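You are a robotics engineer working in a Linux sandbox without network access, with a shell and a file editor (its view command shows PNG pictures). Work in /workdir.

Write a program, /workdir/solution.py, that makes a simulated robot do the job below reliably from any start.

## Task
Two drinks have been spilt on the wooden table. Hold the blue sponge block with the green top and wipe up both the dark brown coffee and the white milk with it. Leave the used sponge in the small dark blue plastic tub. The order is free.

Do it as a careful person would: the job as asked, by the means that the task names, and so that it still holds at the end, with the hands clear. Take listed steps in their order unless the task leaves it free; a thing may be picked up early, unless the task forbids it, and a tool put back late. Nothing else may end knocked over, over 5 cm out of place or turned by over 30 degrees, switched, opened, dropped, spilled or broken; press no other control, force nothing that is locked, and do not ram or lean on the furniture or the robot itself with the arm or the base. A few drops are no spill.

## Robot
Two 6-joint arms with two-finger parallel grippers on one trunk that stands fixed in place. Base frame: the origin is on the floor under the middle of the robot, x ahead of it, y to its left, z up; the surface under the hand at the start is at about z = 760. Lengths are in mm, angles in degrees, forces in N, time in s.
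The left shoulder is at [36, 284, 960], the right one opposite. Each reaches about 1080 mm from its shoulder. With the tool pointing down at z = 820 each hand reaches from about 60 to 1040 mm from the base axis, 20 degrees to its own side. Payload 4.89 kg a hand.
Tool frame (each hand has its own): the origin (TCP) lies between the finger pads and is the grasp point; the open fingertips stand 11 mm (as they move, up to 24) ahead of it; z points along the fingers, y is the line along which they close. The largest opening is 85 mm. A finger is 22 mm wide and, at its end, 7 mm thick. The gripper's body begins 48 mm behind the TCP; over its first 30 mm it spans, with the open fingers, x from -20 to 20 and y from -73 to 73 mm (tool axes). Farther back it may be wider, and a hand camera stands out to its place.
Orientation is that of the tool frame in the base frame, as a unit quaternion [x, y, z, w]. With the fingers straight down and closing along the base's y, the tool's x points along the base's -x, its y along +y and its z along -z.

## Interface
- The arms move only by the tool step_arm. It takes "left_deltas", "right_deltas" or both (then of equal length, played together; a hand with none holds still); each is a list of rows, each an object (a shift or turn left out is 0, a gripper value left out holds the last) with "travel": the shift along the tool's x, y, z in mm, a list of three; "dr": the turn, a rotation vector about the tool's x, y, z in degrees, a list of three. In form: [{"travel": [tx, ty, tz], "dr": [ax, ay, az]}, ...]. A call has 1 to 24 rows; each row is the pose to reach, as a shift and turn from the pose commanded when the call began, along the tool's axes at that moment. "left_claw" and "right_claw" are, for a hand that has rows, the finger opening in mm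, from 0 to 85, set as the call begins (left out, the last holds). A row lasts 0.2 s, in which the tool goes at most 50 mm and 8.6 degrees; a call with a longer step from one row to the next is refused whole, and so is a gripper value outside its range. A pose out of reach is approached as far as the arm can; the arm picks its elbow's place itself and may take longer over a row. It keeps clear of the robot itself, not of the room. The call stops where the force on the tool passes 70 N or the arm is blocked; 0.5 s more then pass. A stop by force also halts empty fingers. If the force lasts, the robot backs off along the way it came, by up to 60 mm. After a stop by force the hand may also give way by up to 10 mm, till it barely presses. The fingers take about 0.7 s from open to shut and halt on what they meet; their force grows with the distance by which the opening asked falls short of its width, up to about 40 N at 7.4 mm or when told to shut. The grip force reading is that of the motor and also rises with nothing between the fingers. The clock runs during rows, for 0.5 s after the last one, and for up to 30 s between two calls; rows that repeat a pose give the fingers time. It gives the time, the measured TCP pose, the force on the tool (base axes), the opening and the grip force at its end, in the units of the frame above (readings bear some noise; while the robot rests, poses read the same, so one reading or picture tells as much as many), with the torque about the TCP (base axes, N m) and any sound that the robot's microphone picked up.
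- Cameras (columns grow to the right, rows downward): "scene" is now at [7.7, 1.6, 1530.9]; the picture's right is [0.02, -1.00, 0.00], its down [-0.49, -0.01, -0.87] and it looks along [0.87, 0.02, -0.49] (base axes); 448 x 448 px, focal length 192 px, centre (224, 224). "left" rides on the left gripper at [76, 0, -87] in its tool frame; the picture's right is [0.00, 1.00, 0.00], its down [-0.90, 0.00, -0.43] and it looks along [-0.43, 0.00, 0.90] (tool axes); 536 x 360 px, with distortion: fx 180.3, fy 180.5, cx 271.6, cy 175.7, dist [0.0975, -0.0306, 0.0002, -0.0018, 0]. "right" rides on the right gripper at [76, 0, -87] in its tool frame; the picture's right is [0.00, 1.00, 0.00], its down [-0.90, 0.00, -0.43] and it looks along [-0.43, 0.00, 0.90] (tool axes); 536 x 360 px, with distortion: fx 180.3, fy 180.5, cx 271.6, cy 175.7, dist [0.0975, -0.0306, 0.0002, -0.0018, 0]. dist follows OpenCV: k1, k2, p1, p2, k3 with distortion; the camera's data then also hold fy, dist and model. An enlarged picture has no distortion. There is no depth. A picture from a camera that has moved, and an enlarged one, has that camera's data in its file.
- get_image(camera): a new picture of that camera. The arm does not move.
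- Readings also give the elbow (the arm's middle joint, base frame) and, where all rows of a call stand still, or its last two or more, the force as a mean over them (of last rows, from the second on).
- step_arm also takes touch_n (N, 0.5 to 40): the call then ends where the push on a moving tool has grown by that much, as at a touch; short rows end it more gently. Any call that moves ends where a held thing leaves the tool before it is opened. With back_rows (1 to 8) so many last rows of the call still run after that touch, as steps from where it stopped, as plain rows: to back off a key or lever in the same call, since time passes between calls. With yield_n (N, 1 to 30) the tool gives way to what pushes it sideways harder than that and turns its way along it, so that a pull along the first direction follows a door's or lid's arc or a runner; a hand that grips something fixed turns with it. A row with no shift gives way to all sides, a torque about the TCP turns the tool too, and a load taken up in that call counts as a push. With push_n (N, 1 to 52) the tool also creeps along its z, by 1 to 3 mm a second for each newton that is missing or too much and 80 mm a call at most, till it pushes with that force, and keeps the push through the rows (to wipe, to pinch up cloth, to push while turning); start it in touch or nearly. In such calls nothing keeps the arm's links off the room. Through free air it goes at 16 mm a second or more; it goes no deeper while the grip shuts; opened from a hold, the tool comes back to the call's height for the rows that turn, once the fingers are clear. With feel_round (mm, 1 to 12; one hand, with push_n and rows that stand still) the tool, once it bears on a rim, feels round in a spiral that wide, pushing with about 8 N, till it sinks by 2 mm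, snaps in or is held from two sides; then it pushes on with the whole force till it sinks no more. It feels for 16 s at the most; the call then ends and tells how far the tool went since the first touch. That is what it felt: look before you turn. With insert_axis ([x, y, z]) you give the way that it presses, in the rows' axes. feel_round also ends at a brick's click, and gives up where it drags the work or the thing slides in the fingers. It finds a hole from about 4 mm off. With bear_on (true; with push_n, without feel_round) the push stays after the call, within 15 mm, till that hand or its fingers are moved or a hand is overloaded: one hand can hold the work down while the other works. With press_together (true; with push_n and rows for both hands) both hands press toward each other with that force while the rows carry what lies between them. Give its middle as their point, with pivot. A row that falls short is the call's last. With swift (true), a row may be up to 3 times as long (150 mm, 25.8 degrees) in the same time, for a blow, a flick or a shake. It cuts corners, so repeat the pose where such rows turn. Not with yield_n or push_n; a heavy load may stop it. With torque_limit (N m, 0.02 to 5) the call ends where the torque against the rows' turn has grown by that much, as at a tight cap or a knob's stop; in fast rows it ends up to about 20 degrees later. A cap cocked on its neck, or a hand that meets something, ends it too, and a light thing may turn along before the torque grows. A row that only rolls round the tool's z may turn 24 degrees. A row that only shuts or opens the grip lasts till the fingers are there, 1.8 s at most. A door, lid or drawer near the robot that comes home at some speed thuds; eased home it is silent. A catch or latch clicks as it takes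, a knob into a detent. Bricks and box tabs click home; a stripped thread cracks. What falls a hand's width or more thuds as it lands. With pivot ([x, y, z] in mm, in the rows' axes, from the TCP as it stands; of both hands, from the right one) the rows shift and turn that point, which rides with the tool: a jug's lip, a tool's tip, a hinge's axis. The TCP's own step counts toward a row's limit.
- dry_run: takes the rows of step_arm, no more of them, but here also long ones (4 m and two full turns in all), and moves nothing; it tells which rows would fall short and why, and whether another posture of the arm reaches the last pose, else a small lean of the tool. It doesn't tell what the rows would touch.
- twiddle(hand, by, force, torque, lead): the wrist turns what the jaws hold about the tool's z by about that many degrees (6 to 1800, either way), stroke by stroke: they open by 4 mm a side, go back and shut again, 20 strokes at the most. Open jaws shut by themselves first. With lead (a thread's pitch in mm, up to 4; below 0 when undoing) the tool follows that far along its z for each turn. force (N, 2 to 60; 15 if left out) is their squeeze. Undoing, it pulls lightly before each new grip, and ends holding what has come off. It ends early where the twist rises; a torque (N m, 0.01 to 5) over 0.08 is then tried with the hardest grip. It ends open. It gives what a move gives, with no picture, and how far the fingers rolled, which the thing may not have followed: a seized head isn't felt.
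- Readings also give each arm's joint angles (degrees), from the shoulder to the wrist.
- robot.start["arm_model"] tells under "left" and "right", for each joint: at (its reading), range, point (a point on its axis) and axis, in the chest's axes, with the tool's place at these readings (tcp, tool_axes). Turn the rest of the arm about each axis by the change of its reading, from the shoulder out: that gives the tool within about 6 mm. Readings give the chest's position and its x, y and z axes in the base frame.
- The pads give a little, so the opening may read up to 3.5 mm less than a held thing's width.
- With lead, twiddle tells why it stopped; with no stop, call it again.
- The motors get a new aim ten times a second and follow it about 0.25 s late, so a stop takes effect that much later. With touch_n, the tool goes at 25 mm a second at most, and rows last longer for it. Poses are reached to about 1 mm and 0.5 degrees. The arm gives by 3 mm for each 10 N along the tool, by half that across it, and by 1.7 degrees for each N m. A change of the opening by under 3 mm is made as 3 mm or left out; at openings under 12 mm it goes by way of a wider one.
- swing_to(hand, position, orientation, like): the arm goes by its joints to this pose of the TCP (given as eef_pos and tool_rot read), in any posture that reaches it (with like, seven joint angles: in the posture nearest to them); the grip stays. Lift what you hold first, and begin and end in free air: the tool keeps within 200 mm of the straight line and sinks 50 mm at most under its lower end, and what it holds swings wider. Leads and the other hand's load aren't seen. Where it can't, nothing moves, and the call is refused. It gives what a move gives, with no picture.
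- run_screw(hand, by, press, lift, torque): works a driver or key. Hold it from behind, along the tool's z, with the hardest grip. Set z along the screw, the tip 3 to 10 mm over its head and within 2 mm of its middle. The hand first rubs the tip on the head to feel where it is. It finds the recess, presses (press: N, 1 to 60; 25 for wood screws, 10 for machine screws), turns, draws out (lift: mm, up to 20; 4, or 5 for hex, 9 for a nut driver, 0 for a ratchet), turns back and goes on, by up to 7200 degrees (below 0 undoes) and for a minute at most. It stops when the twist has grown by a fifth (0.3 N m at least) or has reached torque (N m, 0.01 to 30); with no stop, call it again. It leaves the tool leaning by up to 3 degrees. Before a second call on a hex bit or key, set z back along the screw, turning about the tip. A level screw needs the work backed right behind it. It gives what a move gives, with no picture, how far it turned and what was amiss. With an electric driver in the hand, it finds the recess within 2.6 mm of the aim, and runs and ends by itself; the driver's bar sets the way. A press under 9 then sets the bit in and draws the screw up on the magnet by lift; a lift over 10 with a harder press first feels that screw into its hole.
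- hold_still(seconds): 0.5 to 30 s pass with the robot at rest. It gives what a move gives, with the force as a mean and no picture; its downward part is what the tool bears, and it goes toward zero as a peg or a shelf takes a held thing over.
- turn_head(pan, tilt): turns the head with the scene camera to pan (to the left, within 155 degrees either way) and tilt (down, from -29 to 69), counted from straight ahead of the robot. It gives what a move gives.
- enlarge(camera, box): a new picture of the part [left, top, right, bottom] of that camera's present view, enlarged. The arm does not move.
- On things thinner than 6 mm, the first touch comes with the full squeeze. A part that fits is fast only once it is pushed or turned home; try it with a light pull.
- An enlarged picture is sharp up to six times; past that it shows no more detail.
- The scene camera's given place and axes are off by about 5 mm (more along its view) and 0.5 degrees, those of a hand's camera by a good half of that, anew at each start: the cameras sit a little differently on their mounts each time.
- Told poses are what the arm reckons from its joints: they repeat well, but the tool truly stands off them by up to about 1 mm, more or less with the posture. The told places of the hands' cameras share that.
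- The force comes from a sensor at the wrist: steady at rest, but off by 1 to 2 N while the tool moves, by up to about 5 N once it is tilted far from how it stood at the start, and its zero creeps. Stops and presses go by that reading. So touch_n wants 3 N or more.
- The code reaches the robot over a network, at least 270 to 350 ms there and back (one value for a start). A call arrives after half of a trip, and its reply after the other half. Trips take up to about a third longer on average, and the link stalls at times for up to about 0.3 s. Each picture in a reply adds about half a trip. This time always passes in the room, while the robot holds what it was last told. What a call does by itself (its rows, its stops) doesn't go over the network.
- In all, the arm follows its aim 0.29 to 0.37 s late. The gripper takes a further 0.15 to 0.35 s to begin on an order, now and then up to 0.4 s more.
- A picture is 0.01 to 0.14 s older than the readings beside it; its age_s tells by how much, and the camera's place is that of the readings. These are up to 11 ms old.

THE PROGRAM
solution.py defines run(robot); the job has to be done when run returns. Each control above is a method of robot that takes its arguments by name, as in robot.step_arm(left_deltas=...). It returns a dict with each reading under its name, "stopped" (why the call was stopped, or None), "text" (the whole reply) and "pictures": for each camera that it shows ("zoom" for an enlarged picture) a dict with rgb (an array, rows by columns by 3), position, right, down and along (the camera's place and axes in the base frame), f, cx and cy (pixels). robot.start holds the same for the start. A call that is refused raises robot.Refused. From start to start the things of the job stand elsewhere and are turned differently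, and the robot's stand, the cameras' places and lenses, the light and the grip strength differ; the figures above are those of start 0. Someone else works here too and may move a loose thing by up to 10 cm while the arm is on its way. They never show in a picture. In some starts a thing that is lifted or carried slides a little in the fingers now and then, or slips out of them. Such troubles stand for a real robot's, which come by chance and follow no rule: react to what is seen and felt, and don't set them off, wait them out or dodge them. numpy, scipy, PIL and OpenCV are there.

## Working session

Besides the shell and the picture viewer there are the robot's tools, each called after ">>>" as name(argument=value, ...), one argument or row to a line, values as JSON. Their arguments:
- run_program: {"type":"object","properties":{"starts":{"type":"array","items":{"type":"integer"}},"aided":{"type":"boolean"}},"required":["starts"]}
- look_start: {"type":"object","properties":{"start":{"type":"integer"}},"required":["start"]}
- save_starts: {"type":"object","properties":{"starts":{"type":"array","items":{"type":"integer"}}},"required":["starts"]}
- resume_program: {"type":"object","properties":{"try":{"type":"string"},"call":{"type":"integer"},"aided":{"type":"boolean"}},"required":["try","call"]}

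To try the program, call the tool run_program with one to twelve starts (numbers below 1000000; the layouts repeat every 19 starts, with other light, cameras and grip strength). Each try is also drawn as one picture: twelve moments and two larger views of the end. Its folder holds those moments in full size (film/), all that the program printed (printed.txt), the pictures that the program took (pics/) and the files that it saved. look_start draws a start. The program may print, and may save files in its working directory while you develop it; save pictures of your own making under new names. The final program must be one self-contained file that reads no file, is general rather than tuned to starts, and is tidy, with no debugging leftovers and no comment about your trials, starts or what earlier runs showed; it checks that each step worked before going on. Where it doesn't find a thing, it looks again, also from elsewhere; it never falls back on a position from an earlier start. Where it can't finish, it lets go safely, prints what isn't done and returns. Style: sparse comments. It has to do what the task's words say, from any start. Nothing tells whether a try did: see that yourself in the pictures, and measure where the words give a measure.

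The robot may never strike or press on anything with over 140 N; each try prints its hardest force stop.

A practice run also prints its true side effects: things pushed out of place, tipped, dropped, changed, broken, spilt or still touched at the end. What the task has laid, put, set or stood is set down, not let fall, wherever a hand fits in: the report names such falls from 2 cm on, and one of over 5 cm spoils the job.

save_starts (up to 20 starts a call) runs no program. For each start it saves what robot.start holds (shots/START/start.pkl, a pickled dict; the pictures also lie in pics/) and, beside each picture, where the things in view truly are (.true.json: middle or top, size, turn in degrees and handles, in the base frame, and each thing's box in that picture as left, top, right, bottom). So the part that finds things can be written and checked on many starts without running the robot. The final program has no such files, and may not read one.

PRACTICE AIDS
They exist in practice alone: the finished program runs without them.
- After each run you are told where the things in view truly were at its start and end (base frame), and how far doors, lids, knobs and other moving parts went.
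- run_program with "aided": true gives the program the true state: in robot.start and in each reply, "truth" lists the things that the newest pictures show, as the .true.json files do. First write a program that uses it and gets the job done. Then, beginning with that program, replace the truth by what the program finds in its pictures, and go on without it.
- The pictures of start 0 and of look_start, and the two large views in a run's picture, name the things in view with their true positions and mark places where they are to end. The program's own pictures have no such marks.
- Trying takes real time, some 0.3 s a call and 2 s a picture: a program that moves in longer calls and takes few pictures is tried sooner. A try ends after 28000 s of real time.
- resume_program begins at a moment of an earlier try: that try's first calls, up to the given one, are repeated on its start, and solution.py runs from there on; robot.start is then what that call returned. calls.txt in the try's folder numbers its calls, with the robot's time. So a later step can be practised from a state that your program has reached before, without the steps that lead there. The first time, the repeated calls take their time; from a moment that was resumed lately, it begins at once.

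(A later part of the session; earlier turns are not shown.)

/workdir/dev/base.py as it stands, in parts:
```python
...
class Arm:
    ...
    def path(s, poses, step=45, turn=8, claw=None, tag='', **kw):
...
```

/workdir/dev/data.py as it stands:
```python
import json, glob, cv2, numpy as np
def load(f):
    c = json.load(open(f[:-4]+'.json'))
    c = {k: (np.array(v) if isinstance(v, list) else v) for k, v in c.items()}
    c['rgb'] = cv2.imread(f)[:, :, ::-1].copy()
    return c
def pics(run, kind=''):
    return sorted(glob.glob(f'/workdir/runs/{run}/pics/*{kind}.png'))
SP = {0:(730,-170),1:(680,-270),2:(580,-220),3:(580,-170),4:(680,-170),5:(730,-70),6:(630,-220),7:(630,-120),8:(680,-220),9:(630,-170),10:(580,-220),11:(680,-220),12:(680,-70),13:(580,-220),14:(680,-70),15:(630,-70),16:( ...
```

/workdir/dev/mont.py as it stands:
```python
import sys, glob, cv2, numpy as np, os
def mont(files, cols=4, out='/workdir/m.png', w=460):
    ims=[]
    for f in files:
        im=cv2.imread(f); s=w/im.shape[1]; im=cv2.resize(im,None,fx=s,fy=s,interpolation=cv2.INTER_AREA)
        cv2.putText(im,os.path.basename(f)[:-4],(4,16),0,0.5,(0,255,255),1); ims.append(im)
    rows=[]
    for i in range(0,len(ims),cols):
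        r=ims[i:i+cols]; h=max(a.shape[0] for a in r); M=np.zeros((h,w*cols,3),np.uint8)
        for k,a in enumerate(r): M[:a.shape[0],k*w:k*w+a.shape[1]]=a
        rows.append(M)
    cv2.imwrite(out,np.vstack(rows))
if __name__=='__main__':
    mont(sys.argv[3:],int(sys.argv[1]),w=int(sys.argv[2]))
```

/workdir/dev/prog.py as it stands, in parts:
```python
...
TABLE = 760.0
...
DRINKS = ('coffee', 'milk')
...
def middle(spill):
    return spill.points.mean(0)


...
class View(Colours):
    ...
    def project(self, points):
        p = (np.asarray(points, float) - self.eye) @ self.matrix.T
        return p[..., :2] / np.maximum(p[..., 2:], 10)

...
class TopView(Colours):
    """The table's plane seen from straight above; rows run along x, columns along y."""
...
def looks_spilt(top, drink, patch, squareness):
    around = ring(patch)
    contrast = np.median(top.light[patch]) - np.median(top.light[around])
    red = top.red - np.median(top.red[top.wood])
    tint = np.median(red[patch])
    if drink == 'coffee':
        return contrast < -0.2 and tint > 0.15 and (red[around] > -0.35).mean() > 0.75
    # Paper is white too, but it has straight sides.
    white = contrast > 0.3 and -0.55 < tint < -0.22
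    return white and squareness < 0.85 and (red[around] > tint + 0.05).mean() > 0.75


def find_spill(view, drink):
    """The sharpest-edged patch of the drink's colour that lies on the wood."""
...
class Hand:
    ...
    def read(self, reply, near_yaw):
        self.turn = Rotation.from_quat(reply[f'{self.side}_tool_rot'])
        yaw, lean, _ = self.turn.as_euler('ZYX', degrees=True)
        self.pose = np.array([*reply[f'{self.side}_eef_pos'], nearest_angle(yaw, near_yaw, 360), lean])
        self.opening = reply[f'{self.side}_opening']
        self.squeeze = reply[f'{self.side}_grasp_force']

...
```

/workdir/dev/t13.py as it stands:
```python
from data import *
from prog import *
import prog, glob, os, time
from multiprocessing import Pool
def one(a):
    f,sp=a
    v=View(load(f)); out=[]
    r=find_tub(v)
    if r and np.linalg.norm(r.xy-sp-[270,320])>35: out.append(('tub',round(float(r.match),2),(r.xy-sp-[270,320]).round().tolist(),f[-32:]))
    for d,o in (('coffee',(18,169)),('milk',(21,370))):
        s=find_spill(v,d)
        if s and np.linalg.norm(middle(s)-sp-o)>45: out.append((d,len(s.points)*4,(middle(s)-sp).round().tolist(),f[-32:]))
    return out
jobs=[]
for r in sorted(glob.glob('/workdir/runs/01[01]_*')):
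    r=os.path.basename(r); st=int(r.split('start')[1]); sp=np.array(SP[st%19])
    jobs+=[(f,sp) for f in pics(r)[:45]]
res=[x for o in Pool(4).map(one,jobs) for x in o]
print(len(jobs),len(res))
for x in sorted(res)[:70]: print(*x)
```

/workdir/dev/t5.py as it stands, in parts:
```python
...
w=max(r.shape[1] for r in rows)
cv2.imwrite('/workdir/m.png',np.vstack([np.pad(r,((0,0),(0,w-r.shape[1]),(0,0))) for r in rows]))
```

```bash
cd /workdir/dev; python3 - <<'E'
s=open('prog.py').read()
def rep(a,b):
    global s
    assert s.count(a)==1,a
    s=s.replace(a,b)
rep("""    # Paper is white too, but it has straight sides.
    white = contrast > 0.3 and -0.55 < tint < -0.22
    return white and squareness < 0.85 and (red[around] > tint + 0.05).mean() > 0.75
""","""    white = contrast > 0.3 and -0.55 < tint < -0.12 and (red[around] > tint + 0.05).mean() > 0.75
    # Other white things have straight sides, print or shading.
    return white and squareness < 0.85 and np.ptp(np.percentile(top.light[patch], [30, 95])) < 0.12
""")
open('prog.py','w').write(s)
E
python3 t18.py; python3 t18.py hand; python3 t16.py; python3 t13.py | head -12;  python3 t13.py | grep zoom | head
```

```text
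missing [] cols: e30 e10 iqr p30-95 iqrRed contrast g
1 180
[[0.26 0.24 0.01 0.01 0.   0.54 0.7 ]
 [0.29 0.27 0.02 0.01 0.01 0.72 0.7 ]
 [0.38 0.36 0.05 0.04 0.02 0.97 1.12]
 [0.45 0.41 0.09 0.05 0.04 1.19 1.5 ]
 [0.48 0.45 0.11 0.06 0.04 1.3  1.5 ]]
0 34
[[0.1  0.   0.03 0.04 0.02 0.48 0.7 ]
 [0.1  0.   0.03 0.04 0.03 0.51 0.7 ]
 [0.14 0.1  0.08 0.08 0.04 0.84 1.25]
 [0.21 0.18 0.11 0.11 0.09 1.   1.5 ]
 [0.23 0.19 0.12 0.12 0.1  1.04 1.5 ]]
missing [] cols: e30 e10 iqr p30-95 iqrRed contrast g
1 30
[[0.29 0.27 0.02 0.01 0.01 0.71 1.  ]
 [0.29 0.27 0.03 0.01 0.01 0.79 1.  ]
 [0.35 0.33 0.06 0.04 0.02 0.9  1.  ]
 [0.38 0.35 0.08 0.05 0.02 0.94 1.  ]
 [0.39 0.36 0.11 0.06 0.03 0.94 1.  ]]
0 0
010_start115 r+:htub11 b+:hsp5 cold:hsp5 warm:htub
010_start118 
010_start119 
010_start131 
010_start132 b+:hsp5 cold:hsp5
010_start133 r+:hsp5 r+:htub b-:htub warm:htub
011_start7 
011_start9 g+:hsp3332
539 103
coffee 1012 [-107.0, 454.0] s/010_start132/pics/043_left.png
coffee 1040 [-108.0, 451.0] s/010_start132/pics/055_left.png
milk 1368 [326.0, -269.0] uns/011_start7/pics/028_left.png
milk 1720 [314.0, -251.0] s/010_start131/pics/024_left.png
milk 1896 [132.0, -239.0] uns/011_start2/pics/025_left.png
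milk 2012 [302.0, -257.0] ns/011_start8/pics/021_right.png
milk 2092 [296.0, -245.0] s/010_start118/pics/017_left.png
milk 2112 [389.0, -30.0] uns/011_start4/pics/045_left.png
milk 2712 [-215.0, -270.0] s/010_start131/pics/018_left.png
milk 2916 [411.0, -42.0] uns/011_start4/pics/051_left.png
milk 3076 [307.0, -261.0] ns/011_start12/pics/040_left.pngTraceback (most recent call last):
  File "/workdir/dev/t18.py", line 29, in <module>
    b=a[a[:,0]==k][:,1:]; print(k,len(b)); print(np.percentile(b,[0,5,50,95,100],axis=0))
                                                 ~~~~~~~~~~~~~^^^^^^^^^^^^^^^^^^^^^^^^^^
    return _quantile_unchecked(
        a, q, axis, out, overwrite_input, method, keepdims, weights)
    return _ureduce(a,
                    func=_quantile_ureduce_func,
    ...<5 lines>...
                    overwrite_input=overwrite_input,
                    method=method)
    r = func(a, **kwargs)
    result = _quantile(arr,
                       quantiles=q,
    ...<2 lines>...
                       out=out,
                       weights=wgt)
    slices_having_nans = np.isnan(arr[-1, ...])
                                  ~~~^^^^^^^^^
IndexError: index -1 is out of bounds for axis 0 with size 0
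```

```bash
cd /workdir/dev; cp prog.py ../solution.py; awk 'length>120' prog.py; python3 -m pyflakes prog.py 2>&1 | head; grep -nE '#|"""' prog.py | cut -c1-150
```

```text
python3.13: No module named pyflakes
1:"""Wipe up the coffee and the milk with the sponge, then leave the sponge in the tub."""
24:MOST_WIPING_LEAN = 24  # a steeper grip brings the fingertips down to the table
25:ROUNDS = ((18, 7), (25, 2), (25, 3), (30, 3), (35, 3), (35, 3))  # margin, passes
28:# Corners of the held sponge, the open knuckles, the camera and its plug, in the tool frame.
38:    """A step went wrong; setting the sponge down and starting afresh may mend it."""
41:# ---------------------------------------------------------------- shapes
66:    """How far the ends of a thing have moved between two sightings."""
80:    """The sponge resting on one of its faces, its longer level side along x."""
94:# ---------------------------------------------------------------- seeing
126:    """Log colour ratios of a picture; they hardly change with exposure or shade."""
171:    """The table's plane seen from straight above; rows run along x, columns along y."""
200:    """Summed weights under the shape's coloured silhouette, and the most they could be."""
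219:    """Place the shape over the blob; its match is 1 where it explains all of it and no more."""
246:    """Go by the green top; near where the sponge left the hand it may have tumbled, so blue will do there."""
282:    """Whether the sponge's green or blue is seen through the tub's mouth, and not beside it."""
304:    # Other white things have straight sides, print or shading.
309:    """The sharpest-edged patch of the drink's colour that lies on the wood."""
331:    """Whether none of the drink's colour is left, and the last round of wiping changed nothing."""
342:    """Mask of all that is not bare table; sheen lacks the wood's colour too, but has no edges."""
347:# ---------------------------------------------------------------- moving
348:# A pose is (x, y, z, yaw, lean): yaw points to the hand camera's side, and lean dips that side.
359:    """The pose that has the middle of a held sponge at xy."""
372:    """An arm's joints, to tell in advance which poses it reaches."""
396:        """How many degrees the joints keep from their limits at the pose; below 0 out of reach."""
443:        """Go through the poses in straight lines; True if a touch that was asked for ended it."""
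474:        """A picture from above the place, or from as near to it as the arm comes."""
483:# ---------------------------------------------------------------- the job
525:    # Looking
528:        """An enlarged picture of the table within so many mm of a place."""
553:        # A hand camera places them more exactly, and so tells how far the scene camera is off.
578:        """The green top must still end where it should, on the camera's side of the fingers."""
589:    # Planning
592:        """Work out how far each place on the table is from the things that stand on it."""
606:        """Of the lists of poses within reach, one with room to spare and little turning of the wrist."""
619:        """The two ends of each lane; the strokes go broadside, along the line that the fingers close on."""
633:        """The open knuckles fit into the tub only along its length."""
639:        """Choose the hand, and the least lean of its grip, that gets furthest through the job."""
653:        """The nearest pose that has the sponge over bare, dry table and the hand clear of everything."""
664:    # Doing
667:        """Keep the sponge just above the table, or above the tub's height where the way is not free."""
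695:        """Come down on the sponge in stages, and follow it if it turns out to lie elsewhere."""
743:        """Hold the sponge over the tub, and follow the tub if it turns out to stand elsewhere."""
782:        """Set the sponge down near where it is wanted next, and take both hands away."""
```

>>> run_program(
  starts=[2000,2001,2002,2003,2004,2005,2006,2007,2008,2009,2010,2011],
)

```text
start 2000: the program ran to its end; ended at 223 s after 81 calls; force stops 0; side effects: none; picture: runs/013_start2000/film.png
truly, at the start (base frame, mm): sponge middle [730.0, -70.0, 776.0]
truly, at the end (base frame, mm): sponge middle [1001.0, 253.0, 779.0]; small plastic tub top [1000.0, 250.0, 763.0], turned -90.0 degrees
truly, parts that move: kitchen scale tare button slides from 0 (shut) to 2 (open) mm: -0 at the start, -0 to -0 on the way, -0 at the end
Both drinks are wiped up; the sponge is in the tub.

start 2001: the program ran to its end; ended at 221 s after 81 calls; force stops 0; side effects: none; picture: runs/013_start2001/film.png
truly, at the start (base frame, mm): sponge middle [630.0, -220.0, 776.0]; kitchen scale tare button middle [804.0, -355.0, 779.0], slid to -0.0 (shut 0.0, open 2.0); kitchen scale middle [890.0, -300.0, 769.0], turned -90.0 degrees; packing card middle [750.0, -510.0, 760.0], turned -86.0 degrees
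truly, at the end (base frame, mm): sponge middle [897.0, 96.0, 779.0]; small plastic tub top [900.0, 100.0, 763.0], turned -90.0 degrees; wet wipe pack middle [584.0, 688.0, 785.0], turned -40.0 degrees; travel wipe sachet middle [603.0, 738.0, 815.0], turned -78.0 degrees; rubber stamp middle [690.0, -700.0, 799.0], turned -80.0 degrees; wet wipe pack middle [664.0, 759.0, 785.0], turned -37.0 degrees; wet wipe pack middle [752.0, 709.0, 836.0], turned -7.0 degrees; packing card middle [750.0, -510.0, 760.0], turned -86.0 degrees
truly, parts that move: kitchen scale tare button slides from 0 (shut) to 2 (open) mm: -0 at the start, -0 to -0 on the way, -0 at the end
Both drinks are wiped up; the sponge is in the tub.

start 2002: the program ran to its end; ended at 219 s after 81 calls; force stops 0; side effects: none; picture: runs/013_start2002/film.png
truly, at the start (base frame, mm): sponge middle [630.0, -120.0, 776.0]; wet wipe pack middle [584.0, 788.0, 785.0], turned -40.0 degrees; kitchen scale tare button middle [804.0, -255.0, 779.0], slid to -0.0 (shut 0.0, open 2.0); wet wipe pack middle [752.0, 809.0, 836.0], turned -7.0 degrees; travel wipe sachet middle [603.0, 838.0, 815.0], turned -78.0 degrees
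truly, at the end (base frame, mm): sponge middle [898.0, 197.0, 779.0]; small plastic tub top [900.0, 200.0, 763.0], turned -90.0 degrees; rubber stamp middle [690.0, -600.0, 799.0], turned -80.0 degrees; wet wipe pack middle [584.0, 788.0, 785.0], turned -40.0 degrees; travel wipe sachet middle [603.0, 838.0, 815.0], turned -78.0 degrees
truly, parts that move: kitchen scale tare button slides from 0 (shut) to 2 (open) mm: -0 at the start, -0 to -0 on the way, -0 at the end
Both drinks are wiped up; the sponge is in the tub.

start 2003: the program ran to its end; ended at 220 s after 81 calls; force stops 0; side effects: none; picture: runs/013_start2003/film.png
truly, at the start (base frame, mm): sponge middle [680.0, -220.0, 776.0]
truly, at the end (base frame, mm): sponge middle [947.0, 100.0, 779.0]; small plastic tub top [950.0, 100.0, 763.0], turned -90.0 degrees; wet wipe pack middle [634.0, 688.0, 785.0], turned -40.0 degrees; travel wipe sachet middle [653.0, 738.0, 815.0], turned -78.0 degrees
truly, parts that move: kitchen scale tare button slides from 0 (shut) to 2 (open) mm: -0 at the start, -0 to -0 on the way, -0 at the end
Both drinks are wiped up; the sponge is in the tub.

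start 2004: the program ran to its end; ended at 218 s after 81 calls; force stops 0; side effects: none; picture: runs/013_start2004/film.png
truly, at the start (base frame, mm): sponge middle [630.0, -170.0, 776.0]; kitchen scale tare button middle [804.0, -305.0, 779.0], slid to -0.0 (shut 0.0, open 2.0); small plastic tub middle [900.0, 150.0, 805.0], turned -90.0 degrees
truly, at the end (base frame, mm): sponge middle [898.0, 148.0, 779.0]; small plastic tub top [900.0, 150.0, 763.0], turned -90.0 degrees; wet wipe pack middle [584.0, 738.0, 785.0], turned -40.0 degrees; rubber stamp middle [690.0, -650.0, 799.0], turned -80.0 degrees; travel wipe sachet middle [603.0, 788.0, 815.0], turned -78.0 degrees; packing card middle [750.0, -460.0, 760.0], turned -86.0 degrees
truly, parts that move: kitchen scale tare button slides from 0 (shut) to 2 (open) mm: -0 at the start, -0 to -0 on the way, -0 at the end
Both drinks are wiped up; the sponge is in the tub.

start 2005: the program ran to its end; ended at 220 s after 81 calls; force stops 0; side effects: none; picture: runs/013_start2005/film.png
truly, at the start (base frame, mm): sponge middle [580.0, -220.0, 776.0]; small plastic tub middle [850.0, 100.0, 805.0], turned -90.0 degrees; kitchen scale tare button middle [754.0, -355.0, 779.0], slid to -0.0 (shut 0.0, open 2.0)
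truly, at the end (base frame, mm): sponge middle [848.0, 100.0, 779.0]; small plastic tub top [850.0, 100.0, 763.0], turned -90.0 degrees; wet wipe pack middle [534.0, 688.0, 785.0], turned -40.0 degrees; travel wipe sachet middle [553.0, 738.0, 815.0], turned -78.0 degrees; rubber stamp middle [640.0, -700.0, 799.0], turned -80.0 degrees; wet wipe pack middle [702.0, 709.0, 836.0], turned -7.0 degrees; packing card middle [700.0, -510.0, 760.0], turned -86.0 degrees; wet wipe pack middle [614.0, 759.0, 785.0], turned -37.0 degrees
truly, parts that move: kitchen scale tare button slides from 0 (shut) to 2 (open) mm: -0 at the start, -0 to -0 on the way, -0 at the end
Both drinks are wiped up; the sponge is in the tub.

start 2006: the program ran to its end; ended at 217 s after 81 calls; force stops 0; side effects: none; picture: runs/013_start2006/film.png
truly, at the start (base frame, mm): sponge middle [680.0, -220.0, 776.0]; kitchen scale tare button middle [854.0, -355.0, 779.0], slid to -0.0 (shut 0.0, open 2.0)
truly, at the end (base frame, mm): sponge middle [950.0, 102.0, 779.0]; small plastic tub top [950.0, 100.0, 763.0], turned -90.0 degrees; wet wipe pack middle [634.0, 688.0, 785.0], turned -40.0 degrees; travel wipe sachet middle [653.0, 738.0, 815.0], turned -78.0 degrees
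truly, parts that move: kitchen scale tare button slides from 0 (shut) to 2 (open) mm: -0 at the start, -0 to -0 on the way, -0 at the end
Both drinks are wiped up; the sponge is in the tub.

start 2007: the program ran to its end; ended at 217 s after 81 calls; force stops 0; side effects: none; picture: runs/013_start2007/film.png
truly, at the start (base frame, mm): sponge middle [680.0, -70.0, 776.0]; kitchen scale tare button middle [854.0, -205.0, 779.0], slid to -0.0 (shut 0.0, open 2.0)
truly, at the end (base frame, mm): sponge middle [947.0, 248.0, 779.0]; small plastic tub top [950.0, 250.0, 763.0], turned -90.0 degrees; rubber stamp middle [740.0, -550.0, 799.0], turned -80.0 degrees
truly, parts that move: kitchen scale tare button slides from 0 (shut) to 2 (open) mm: -0 at the start, -0 to -0 on the way, -0 at the end
Both drinks are wiped up; the sponge is in the tub.

start 2008: the program ran to its end; ended at 216 s after 81 calls; force stops 0; side effects: none; picture: runs/013_start2008/film.png
truly, at the start (base frame, mm): sponge middle [580.0, -220.0, 776.0]; kitchen scale tare button middle [754.0, -355.0, 779.0], slid to -0.0 (shut 0.0, open 2.0); small plastic tub middle [850.0, 100.0, 805.0], turned -90.0 degrees; kitchen scale middle [840.0, -300.0, 769.0], turned -90.0 degrees; packing card middle [700.0, -510.0, 760.0], turned -86.0 degrees
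truly, at the end (base frame, mm): sponge middle [850.0, 102.0, 779.0]; small plastic tub top [850.0, 100.0, 763.0], turned -90.0 degrees; wet wipe pack middle [534.0, 688.0, 785.0], turned -40.0 degrees; travel wipe sachet middle [553.0, 738.0, 815.0], turned -78.0 degrees; rubber stamp middle [640.0, -700.0, 799.0], turned -80.0 degrees; wet wipe pack middle [702.0, 709.0, 836.0], turned -7.0 degrees; packing card middle [700.0, -510.0, 760.0], turned -86.0 degrees; wet wipe pack middle [614.0, 759.0, 785.0], turned -37.0 degrees
truly, parts that move: kitchen scale tare button slides from 0 (shut) to 2 (open) mm: -0 at the start, -0 to -0 on the way, -0 at the end
Both drinks are wiped up; the sponge is in the tub.

start 2009: the program ran to its end; ended at 215 s after 81 calls; force stops 0; side effects: none; picture: runs/013_start2009/film.png
truly, at the start (base frame, mm): sponge middle [680.0, -70.0, 776.0]; kitchen scale tare button middle [854.0, -205.0, 779.0], slid to -0.0 (shut 0.0, open 2.0)
truly, at the end (base frame, mm): sponge middle [948.0, 249.0, 779.0]; small plastic tub top [950.0, 250.0, 763.0], turned -90.0 degrees; rubber stamp middle [740.0, -550.0, 799.0], turned -80.0 degrees
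truly, parts that move: kitchen scale tare button slides from 0 (shut) to 2 (open) mm: -0 at the start, -0 to -0 on the way, -0 at the end
Both drinks are wiped up; the sponge is in the tub.

start 2010: the program ran to its end; ended at 211 s after 81 calls; force stops 0; side effects: none; picture: runs/013_start2010/film.png
truly, at the start (base frame, mm): sponge middle [630.0, -70.0, 776.0]; kitchen scale tare button middle [804.0, -205.0, 779.0], slid to -0.0 (shut 0.0, open 2.0)
truly, at the end (base frame, mm): sponge middle [897.0, 252.0, 779.0]; small plastic tub top [900.0, 250.0, 763.0], turned -90.0 degrees; rubber stamp middle [690.0, -550.0, 799.0], turned -80.0 degrees; wet wipe pack middle [584.0, 838.0, 785.0], turned -40.0 degrees
truly, parts that move: kitchen scale tare button slides from 0 (shut) to 2 (open) mm: -0 at the start, -0 to -0 on the way, -0 at the end
Both drinks are wiped up; the sponge is in the tub.

start 2011: the program ran to its end; ended at 216 s after 81 calls; force stops 0; side effects: none; picture: runs/013_start2011/film.png
truly, at the start (base frame, mm): sponge middle [630.0, -220.0, 776.0]; kitchen scale tare button middle [804.0, -355.0, 779.0], slid to -0.0 (shut 0.0, open 2.0)
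truly, at the end (base frame, mm): sponge middle [899.0, 102.0, 779.0]; small plastic tub top [900.0, 100.0, 763.0], turned -90.0 degrees; wet wipe pack middle [584.0, 688.0, 785.0], turned -40.0 degrees; travel wipe sachet middle [603.0, 738.0, 815.0], turned -78.0 degrees; rubber stamp middle [690.0, -700.0, 799.0], turned -80.0 degrees; wet wipe pack middle [664.0, 759.0, 785.0], turned -37.0 degrees; wet wipe pack middle [752.0, 709.0, 836.0], turned -7.0 degrees; packing card middle [750.0, -510.0, 760.0], turned -86.0 degrees
truly, parts that move: kitchen scale tare button slides from 0 (shut) to 2 (open) mm: -0 at the start, -0 to -0 on the way, -0 at the end
Both drinks are wiped up; the sponge is in the tub.
```

```bash
cd /workdir/dev; cat > t19.py <<'E'
from data import *
from prog import *
import sys,os
cells=[]
for r in sorted(glob.glob(f'/workdir/runs/{sys.argv[1]}_*')):
    r=os.path.basename(r); st=int(r.split('start')[1]); sp=np.array(SP[st%19]); z=[View(load(f)) for f in pics(r,'zoom')]
    row=[]
    for d in DRINKS:
        c=middle(find_spill(z[0],d)); area=(c[:,None]+[-130,130]).ravel()
        def crop(v):
            t=TopView(v,area); return cv2.resize(np.clip(np.exp(t.log)-6,0,255).astype(np.uint8)[::-1,::-1,::-1],(150,150))
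        mine=[v for v in z[2:] if np.linalg.norm(v.project([*c,TABLE])-224)<60]
        row+=[crop(z[0]),crop(mine[-1])]
    im=np.hstack(row).copy(); cv2.putText(im,str(st),(3,14),0,0.5,(0,255,255),1); cells.append(np.pad(im,((0,4),(0,12),(0,0))))
while len(cells)%2: cells.append(0*cells[0])
cv2.imwrite('/workdir/m.png',np.vstack([np.hstack(cells[i:i+2]) for i in range(0,len(cells),2)]))
E
python3 t19.py 013
```

```text
(no output)
```

View /workdir/m.png

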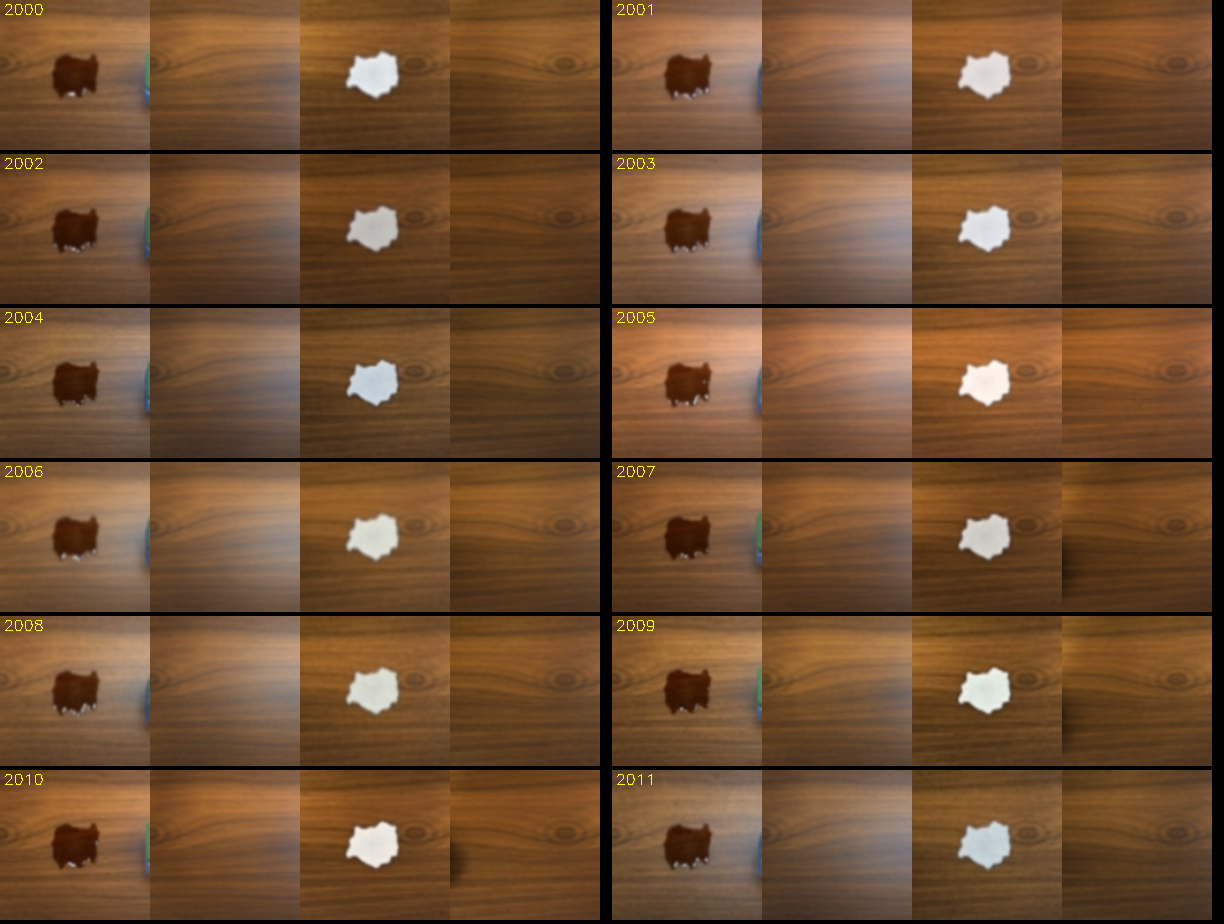

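>>> run_program(
  starts=[2012,2013,2014,2015,2016,2017,2018,570018,380000,760019,95018,190001],
)

```text
start 2012: the program ran to its end; ended at 220 s after 81 calls; force stops 0; side effects: none; picture: runs/014_start2012/film.png
truly, at the start (base frame, mm): sponge middle [530.0, -170.0, 776.0]; kitchen scale tare button middle [704.0, -305.0, 779.0], slid to -0.0 (shut 0.0, open 2.0); kitchen scale middle [790.0, -250.0, 769.0], turned -90.0 degrees; small plastic tub middle [800.0, 150.0, 805.0], turned -90.0 degrees
truly, at the end (base frame, mm): sponge middle [798.0, 150.0, 779.0]; small plastic tub top [800.0, 150.0, 763.0], turned -90.0 degrees; rubber stamp middle [590.0, -650.0, 799.0], turned -80.0 degrees; wet wipe pack middle [484.0, 738.0, 785.0], turned -40.0 degrees; travel wipe sachet middle [503.0, 788.0, 815.0], turned -78.0 degrees; packing card middle [650.0, -460.0, 760.0], turned -86.0 degrees; wet wipe pack middle [652.0, 759.0, 836.0], turned -7.0 degrees; wet wipe pack middle [564.0, 809.0, 785.0], turned -37.0 degrees
truly, parts that move: kitchen scale tare button slides from 0 (shut) to 2 (open) mm: -0 at the start, -0 to -0 on the way, -0 at the end
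Both drinks are wiped up; the sponge is in the tub.

start 2013: the program ran to its end; ended at 225 s after 81 calls; force stops 0; side effects: none; picture: runs/014_start2013/film.png
truly, at the start (base frame, mm): sponge middle [730.0, -220.0, 776.0]; wet wipe pack middle [684.0, 688.0, 785.0], turned -40.0 degrees; kitchen scale tare button middle [904.0, -355.0, 779.0], slid to -0.0 (shut 0.0, open 2.0)
truly, at the end (base frame, mm): sponge middle [999.0, 103.0, 779.0]; small plastic tub top [1000.0, 100.0, 763.0], turned -90.0 degrees; wet wipe pack middle [684.0, 688.0, 785.0], turned -40.0 degrees; travel wipe sachet middle [703.0, 738.0, 815.0], turned -78.0 degrees
truly, parts that move: kitchen scale tare button slides from 0 (shut) to 2 (open) mm: -0 at the start, -0 to -0 on the way, -0 at the end
Both drinks are wiped up; the sponge is in the tub.

start 2014: the program ran to its end; ended at 226 s after 81 calls; force stops 0; side effects: none; picture: runs/014_start2014/film.png
truly, at the start (base frame, mm): sponge middle [730.0, -170.0, 776.0]
truly, at the end (base frame, mm): sponge middle [999.0, 150.0, 779.0]; small plastic tub top [1000.0, 150.0, 763.0], turned -90.0 degrees; wet wipe pack middle [684.0, 738.0, 785.0], turned -40.0 degrees
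truly, parts that move: kitchen scale tare button slides from 0 (shut) to 2 (open) mm: -0 at the start, -0 to -0 on the way, -0 at the end
Both drinks are wiped up; the sponge is in the tub.

start 2015: the program ran to its end; ended at 218 s after 81 calls; force stops 0; side effects: none; picture: runs/014_start2015/film.png
truly, at the start (base frame, mm): sponge middle [680.0, -270.0, 776.0]
truly, at the end (base frame, mm): sponge middle [946.0, 47.0, 779.0]; small plastic tub top [950.0, 50.0, 763.0], turned -90.0 degrees; wet wipe pack middle [634.0, 638.0, 785.0], turned -40.0 degrees; travel wipe sachet middle [653.0, 688.0, 815.0], turned -78.0 degrees; wet wipe pack middle [714.0, 709.0, 785.0], turned -37.0 degrees; travel wipe sachet middle [583.0, 816.0, 766.0], turned -126.0 degrees
truly, parts that move: kitchen scale tare button slides from 0 (shut) to 2 (open) mm: -0 at the start, -0 to -0 on the way, -0 at the end
Both drinks are wiped up; the sponge is in the tub.

start 2016: the program ran to its end; ended at 219 s after 81 calls; force stops 0; side effects: none; picture: runs/014_start2016/film.png
truly, at the start (base frame, mm): sponge middle [580.0, -220.0, 776.0]; small plastic tub top [850.0, 100.0, 763.0], turned -90.0 degrees; kitchen scale tare button middle [754.0, -355.0, 779.0], slid to -0.0 (shut 0.0, open 2.0); kitchen scale middle [840.0, -300.0, 769.0], turned -90.0 degrees; packing card middle [700.0, -510.0, 760.0], turned -86.0 degrees; filled-in packing slip middle [875.0, -520.0, 762.0], its own corners [[845.0, -453.0, 760.0], [829.0, -578.0, 760.0], [905.0, -588.0, 760.0], [920.0, -462.0, 760.0]], 100% lying open; small plastic tub middle [850.0, 100.0, 805.0], turned -90.0 degrees
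truly, at the end (base frame, mm): sponge middle [846.0, 95.0, 779.0]; small plastic tub top [850.0, 100.0, 763.0], turned -90.0 degrees; wet wipe pack middle [534.0, 688.0, 785.0], turned -40.0 degrees; travel wipe sachet middle [553.0, 738.0, 815.0], turned -78.0 degrees; rubber stamp middle [640.0, -700.0, 799.0], turned -80.0 degrees; wet wipe pack middle [702.0, 709.0, 836.0], turned -7.0 degrees; packing card middle [700.0, -510.0, 760.0], turned -86.0 degrees; wet wipe pack middle [614.0, 759.0, 785.0], turned -37.0 degrees
truly, parts that move: kitchen scale tare button slides from 0 (shut) to 2 (open) mm: -0 at the start, -0 to -0 on the way, -0 at the end
Both drinks are wiped up; the sponge is in the tub.

start 2017: the program ran to its end; ended at 222 s after 81 calls; force stops 0; side effects: none; picture: runs/014_start2017/film.png
truly, at the start (base frame, mm): sponge middle [580.0, -170.0, 776.0]; kitchen scale tare button middle [754.0, -305.0, 779.0], slid to -0.0 (shut 0.0, open 2.0)
truly, at the end (base frame, mm): sponge middle [850.0, 148.0, 779.0]; small plastic tub top [850.0, 150.0, 763.0], turned -90.0 degrees; wet wipe pack middle [534.0, 738.0, 785.0], turned -40.0 degrees; rubber stamp middle [640.0, -650.0, 799.0], turned -80.0 degrees; travel wipe sachet middle [553.0, 788.0, 815.0], turned -78.0 degrees; packing card middle [700.0, -460.0, 760.0], turned -86.0 degrees; wet wipe pack middle [702.0, 759.0, 836.0], turned -7.0 degrees; wet wipe pack middle [614.0, 809.0, 785.0], turned -37.0 degrees
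truly, parts that move: kitchen scale tare button slides from 0 (shut) to 2 (open) mm: -0 at the start, -0 to -0 on the way, -0 at the end
Both drinks are wiped up; the sponge is in the tub.

start 2018: the program ran to its end; ended at 219 s after 81 calls; force stops 0; side effects: none; picture: runs/014_start2018/film.png
truly, at the start (base frame, mm): sponge middle [680.0, -170.0, 776.0]; kitchen scale tare button middle [854.0, -305.0, 779.0], slid to -0.0 (shut 0.0, open 2.0); packing card middle [800.0, -460.0, 760.0], turned -86.0 degrees; kitchen scale middle [940.0, -250.0, 769.0], turned -90.0 degrees; filled-in packing slip middle [975.0, -470.0, 762.0], its own corners [[945.0, -403.0, 760.0], [929.0, -529.0, 760.0], [1005.0, -538.0, 760.0], [1020.0, -412.0, 760.0]], 100% lying open
truly, at the end (base frame, mm): sponge middle [950.0, 151.0, 779.0]; small plastic tub top [950.0, 150.0, 763.0], turned -90.0 degrees; wet wipe pack middle [634.0, 738.0, 785.0], turned -40.0 degrees; travel wipe sachet middle [653.0, 788.0, 815.0], turned -78.0 degrees; rubber stamp middle [740.0, -650.0, 799.0], turned -80.0 degrees
truly, parts that move: kitchen scale tare button slides from 0 (shut) to 2 (open) mm: -0 at the start, -0 to -0 on the way, -0 at the end
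Both drinks are wiped up; the sponge is in the tub.

start 570018: the program ran to its end; ended at 224 s after 81 calls; force stops 0; side effects: none; picture: runs/014_start570018/film.png
truly, at the start (base frame, mm): sponge middle [730.0, -220.0, 776.0]; kitchen scale tare button middle [904.0, -355.0, 779.0], slid to -0.0 (shut 0.0, open 2.0)
truly, at the end (base frame, mm): sponge middle [1003.0, 106.0, 779.0]; small plastic tub top [1000.0, 100.0, 763.0], turned -90.0 degrees; wet wipe pack middle [684.0, 688.0, 785.0], turned -40.0 degrees; travel wipe sachet middle [703.0, 738.0, 815.0], turned -78.0 degrees
truly, parts that move: kitchen scale tare button slides from 0 (shut) to 2 (open) mm: -0 at the start, -0 to -0 on the way, -0 at the end
Both drinks are wiped up; the sponge is in the tub.

start 380000: the program ran to its end; ended at 216 s after 81 calls; force stops 0; side effects: none; picture: runs/014_start380000/film.png
truly, at the start (base frame, mm): sponge middle [730.0, -170.0, 776.0]
truly, at the end (base frame, mm): sponge middle [1001.0, 149.0, 779.0]; small plastic tub top [1000.0, 150.0, 763.0], turned -90.0 degrees; wet wipe pack middle [684.0, 738.0, 785.0], turned -40.0 degrees
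truly, parts that move: kitchen scale tare button slides from 0 (shut) to 2 (open) mm: -0 at the start, -0 to -0 on the way, -0 at the end
Both drinks are wiped up; the sponge is in the tub.

start 760019: the program ran to its end; ended at 216 s after 81 calls; force stops 0; side effects: none; picture: runs/014_start760019/film.png
truly, at the start (base frame, mm): sponge middle [730.0, -170.0, 776.0]; kitchen scale tare button middle [904.0, -305.0, 779.0], slid to -0.0 (shut 0.0, open 2.0); packing card middle [850.0, -460.0, 760.0], turned -86.0 degrees; kitchen scale middle [990.0, -250.0, 769.0], turned -90.0 degrees
truly, at the end (base frame, mm): sponge middle [1002.0, 149.0, 779.0]; small plastic tub top [1000.0, 150.0, 763.0], turned -90.0 degrees; wet wipe pack middle [684.0, 738.0, 785.0], turned -40.0 degrees
truly, parts that move: kitchen scale tare button slides from 0 (shut) to 2 (open) mm: -0 at the start, -0 to -0 on the way, -0 at the end
Both drinks are wiped up; the sponge is in the tub.

start 95018: the program ran to its end; ended at 222 s after 81 calls; force stops 0; side effects: none; picture: runs/014_start95018/film.png
truly, at the start (base frame, mm): sponge middle [730.0, -220.0, 776.0]; kitchen scale tare button middle [904.0, -355.0, 779.0], slid to -0.0 (shut 0.0, open 2.0); kitchen scale middle [990.0, -300.0, 769.0], turned -90.0 degrees; packing card middle [850.0, -510.0, 760.0], turned -86.0 degrees
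truly, at the end (base frame, mm): sponge middle [999.0, 105.0, 779.0]; small plastic tub top [1000.0, 100.0, 763.0], turned -90.0 degrees; wet wipe pack middle [684.0, 688.0, 785.0], turned -40.0 degrees; travel wipe sachet middle [703.0, 738.0, 815.0], turned -78.0 degrees
truly, parts that move: kitchen scale tare button slides from 0 (shut) to 2 (open) mm: -0 at the start, -0 to -0 on the way, -0 at the end
Both drinks are wiped up; the sponge is in the tub.

start 190001: the program ran to its end; ended at 224 s after 81 calls; force stops 0; side effects: none; picture: runs/014_start190001/film.png
truly, at the start (base frame, mm): sponge middle [680.0, -270.0, 776.0]; kitchen scale tare button middle [854.0, -405.0, 779.0], slid to -0.0 (shut 0.0, open 2.0)
truly, at the end (base frame, mm): sponge middle [956.0, 49.0, 779.0]; small plastic tub top [951.0, 50.0, 763.0], turned -90.0 degrees; wet wipe pack middle [634.0, 638.0, 785.0], turned -40.0 degrees; travel wipe sachet middle [653.0, 688.0, 815.0], turned -78.0 degrees; wet wipe pack middle [714.0, 709.0, 785.0], turned -37.0 degrees; travel wipe sachet middle [583.0, 816.0, 766.0], turned -126.0 degrees
truly, parts that move: kitchen scale tare button slides from 0 (shut) to 2 (open) mm: -0 at the start, -0 to -0 on the way, -0 at the end
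Both drinks are wiped up; the sponge is in the tub.
```

```bash
cd /workdir/dev; python3 t19.py 014; cmp prog.py ../solution.py && echo same; grep -nE "open\(|import " ../solution.py; cp ../m.png ../m2.png; python3 mont.py 4 330 $(for r in ../runs/014_*; do ls $r/pics/*left.png | tail -1; done); tail -n3 ../runs/014_start190001/printed.txt; tail -n 12 ../runs/014_start190001/calls.txt | cut -c1-200
```

```text
same
2:from collections import namedtuple
3:from contextlib import suppress
4:from itertools import product, takewhile
6:import cv2
7:import numpy as np
8:from scipy.ndimage import binary_fill_holes
9:from scipy.spatial.transform import Rotation
Both drinks are wiped up; the sponge is in the tub.
70 200.6 s step_arm
71 201.0 s enlarge
72 201.6 s get_image
73 202.2 s enlarge
74 206.6 s step_arm
75 207.0 s get_image
76 208.7 s step_arm
77 214.4 s step_arm
78 216.6 s step_arm
79 218.6 s step_arm
80 219.0 s get_image
81 223.8 s step_arm
```

View /workdir/m2.png

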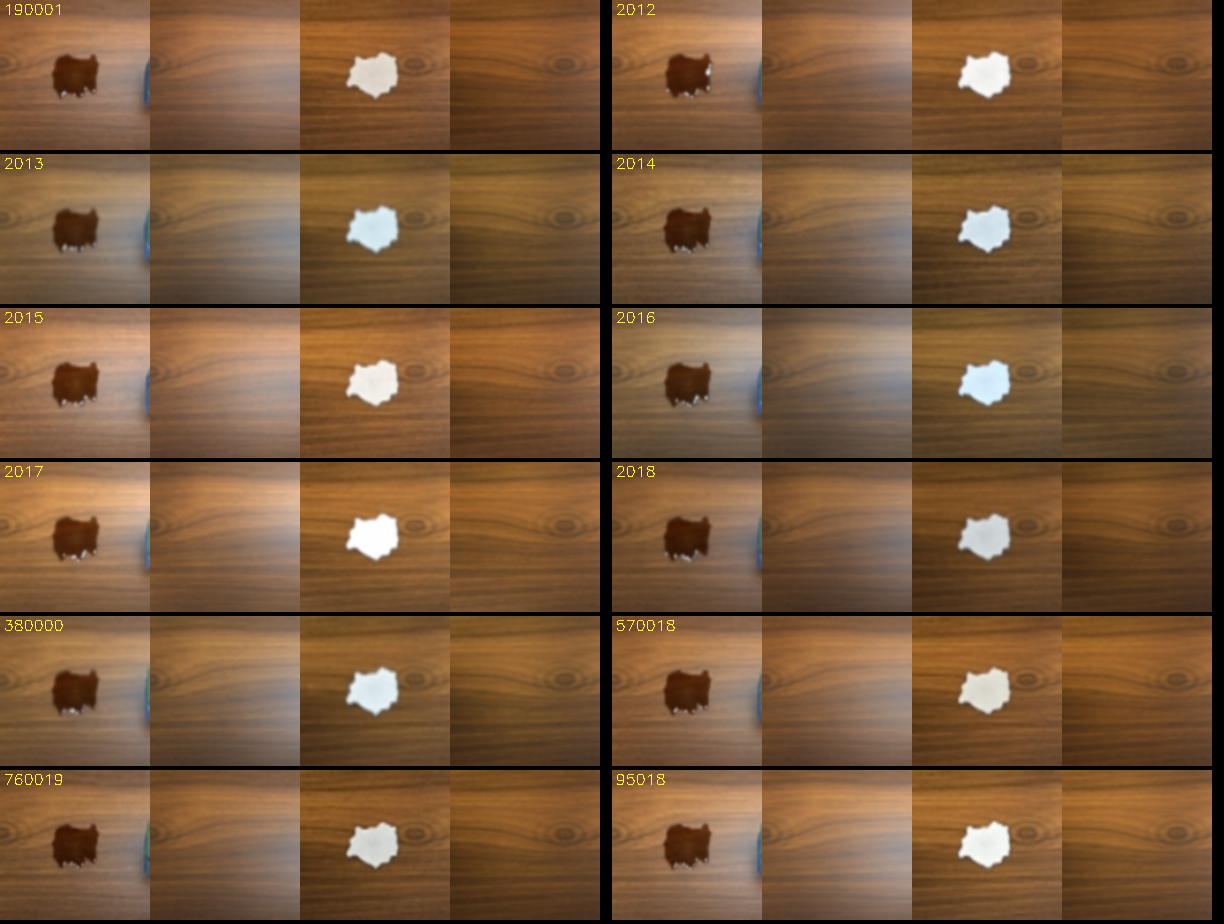

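View /workdir/m.png

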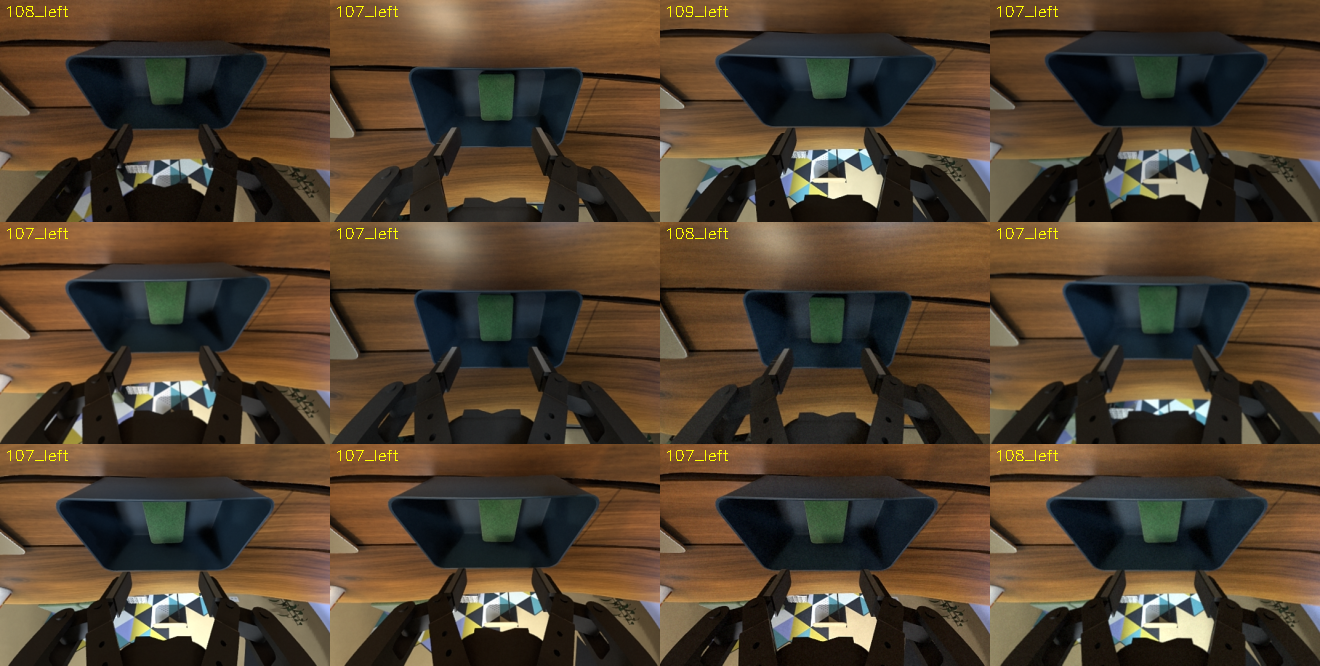

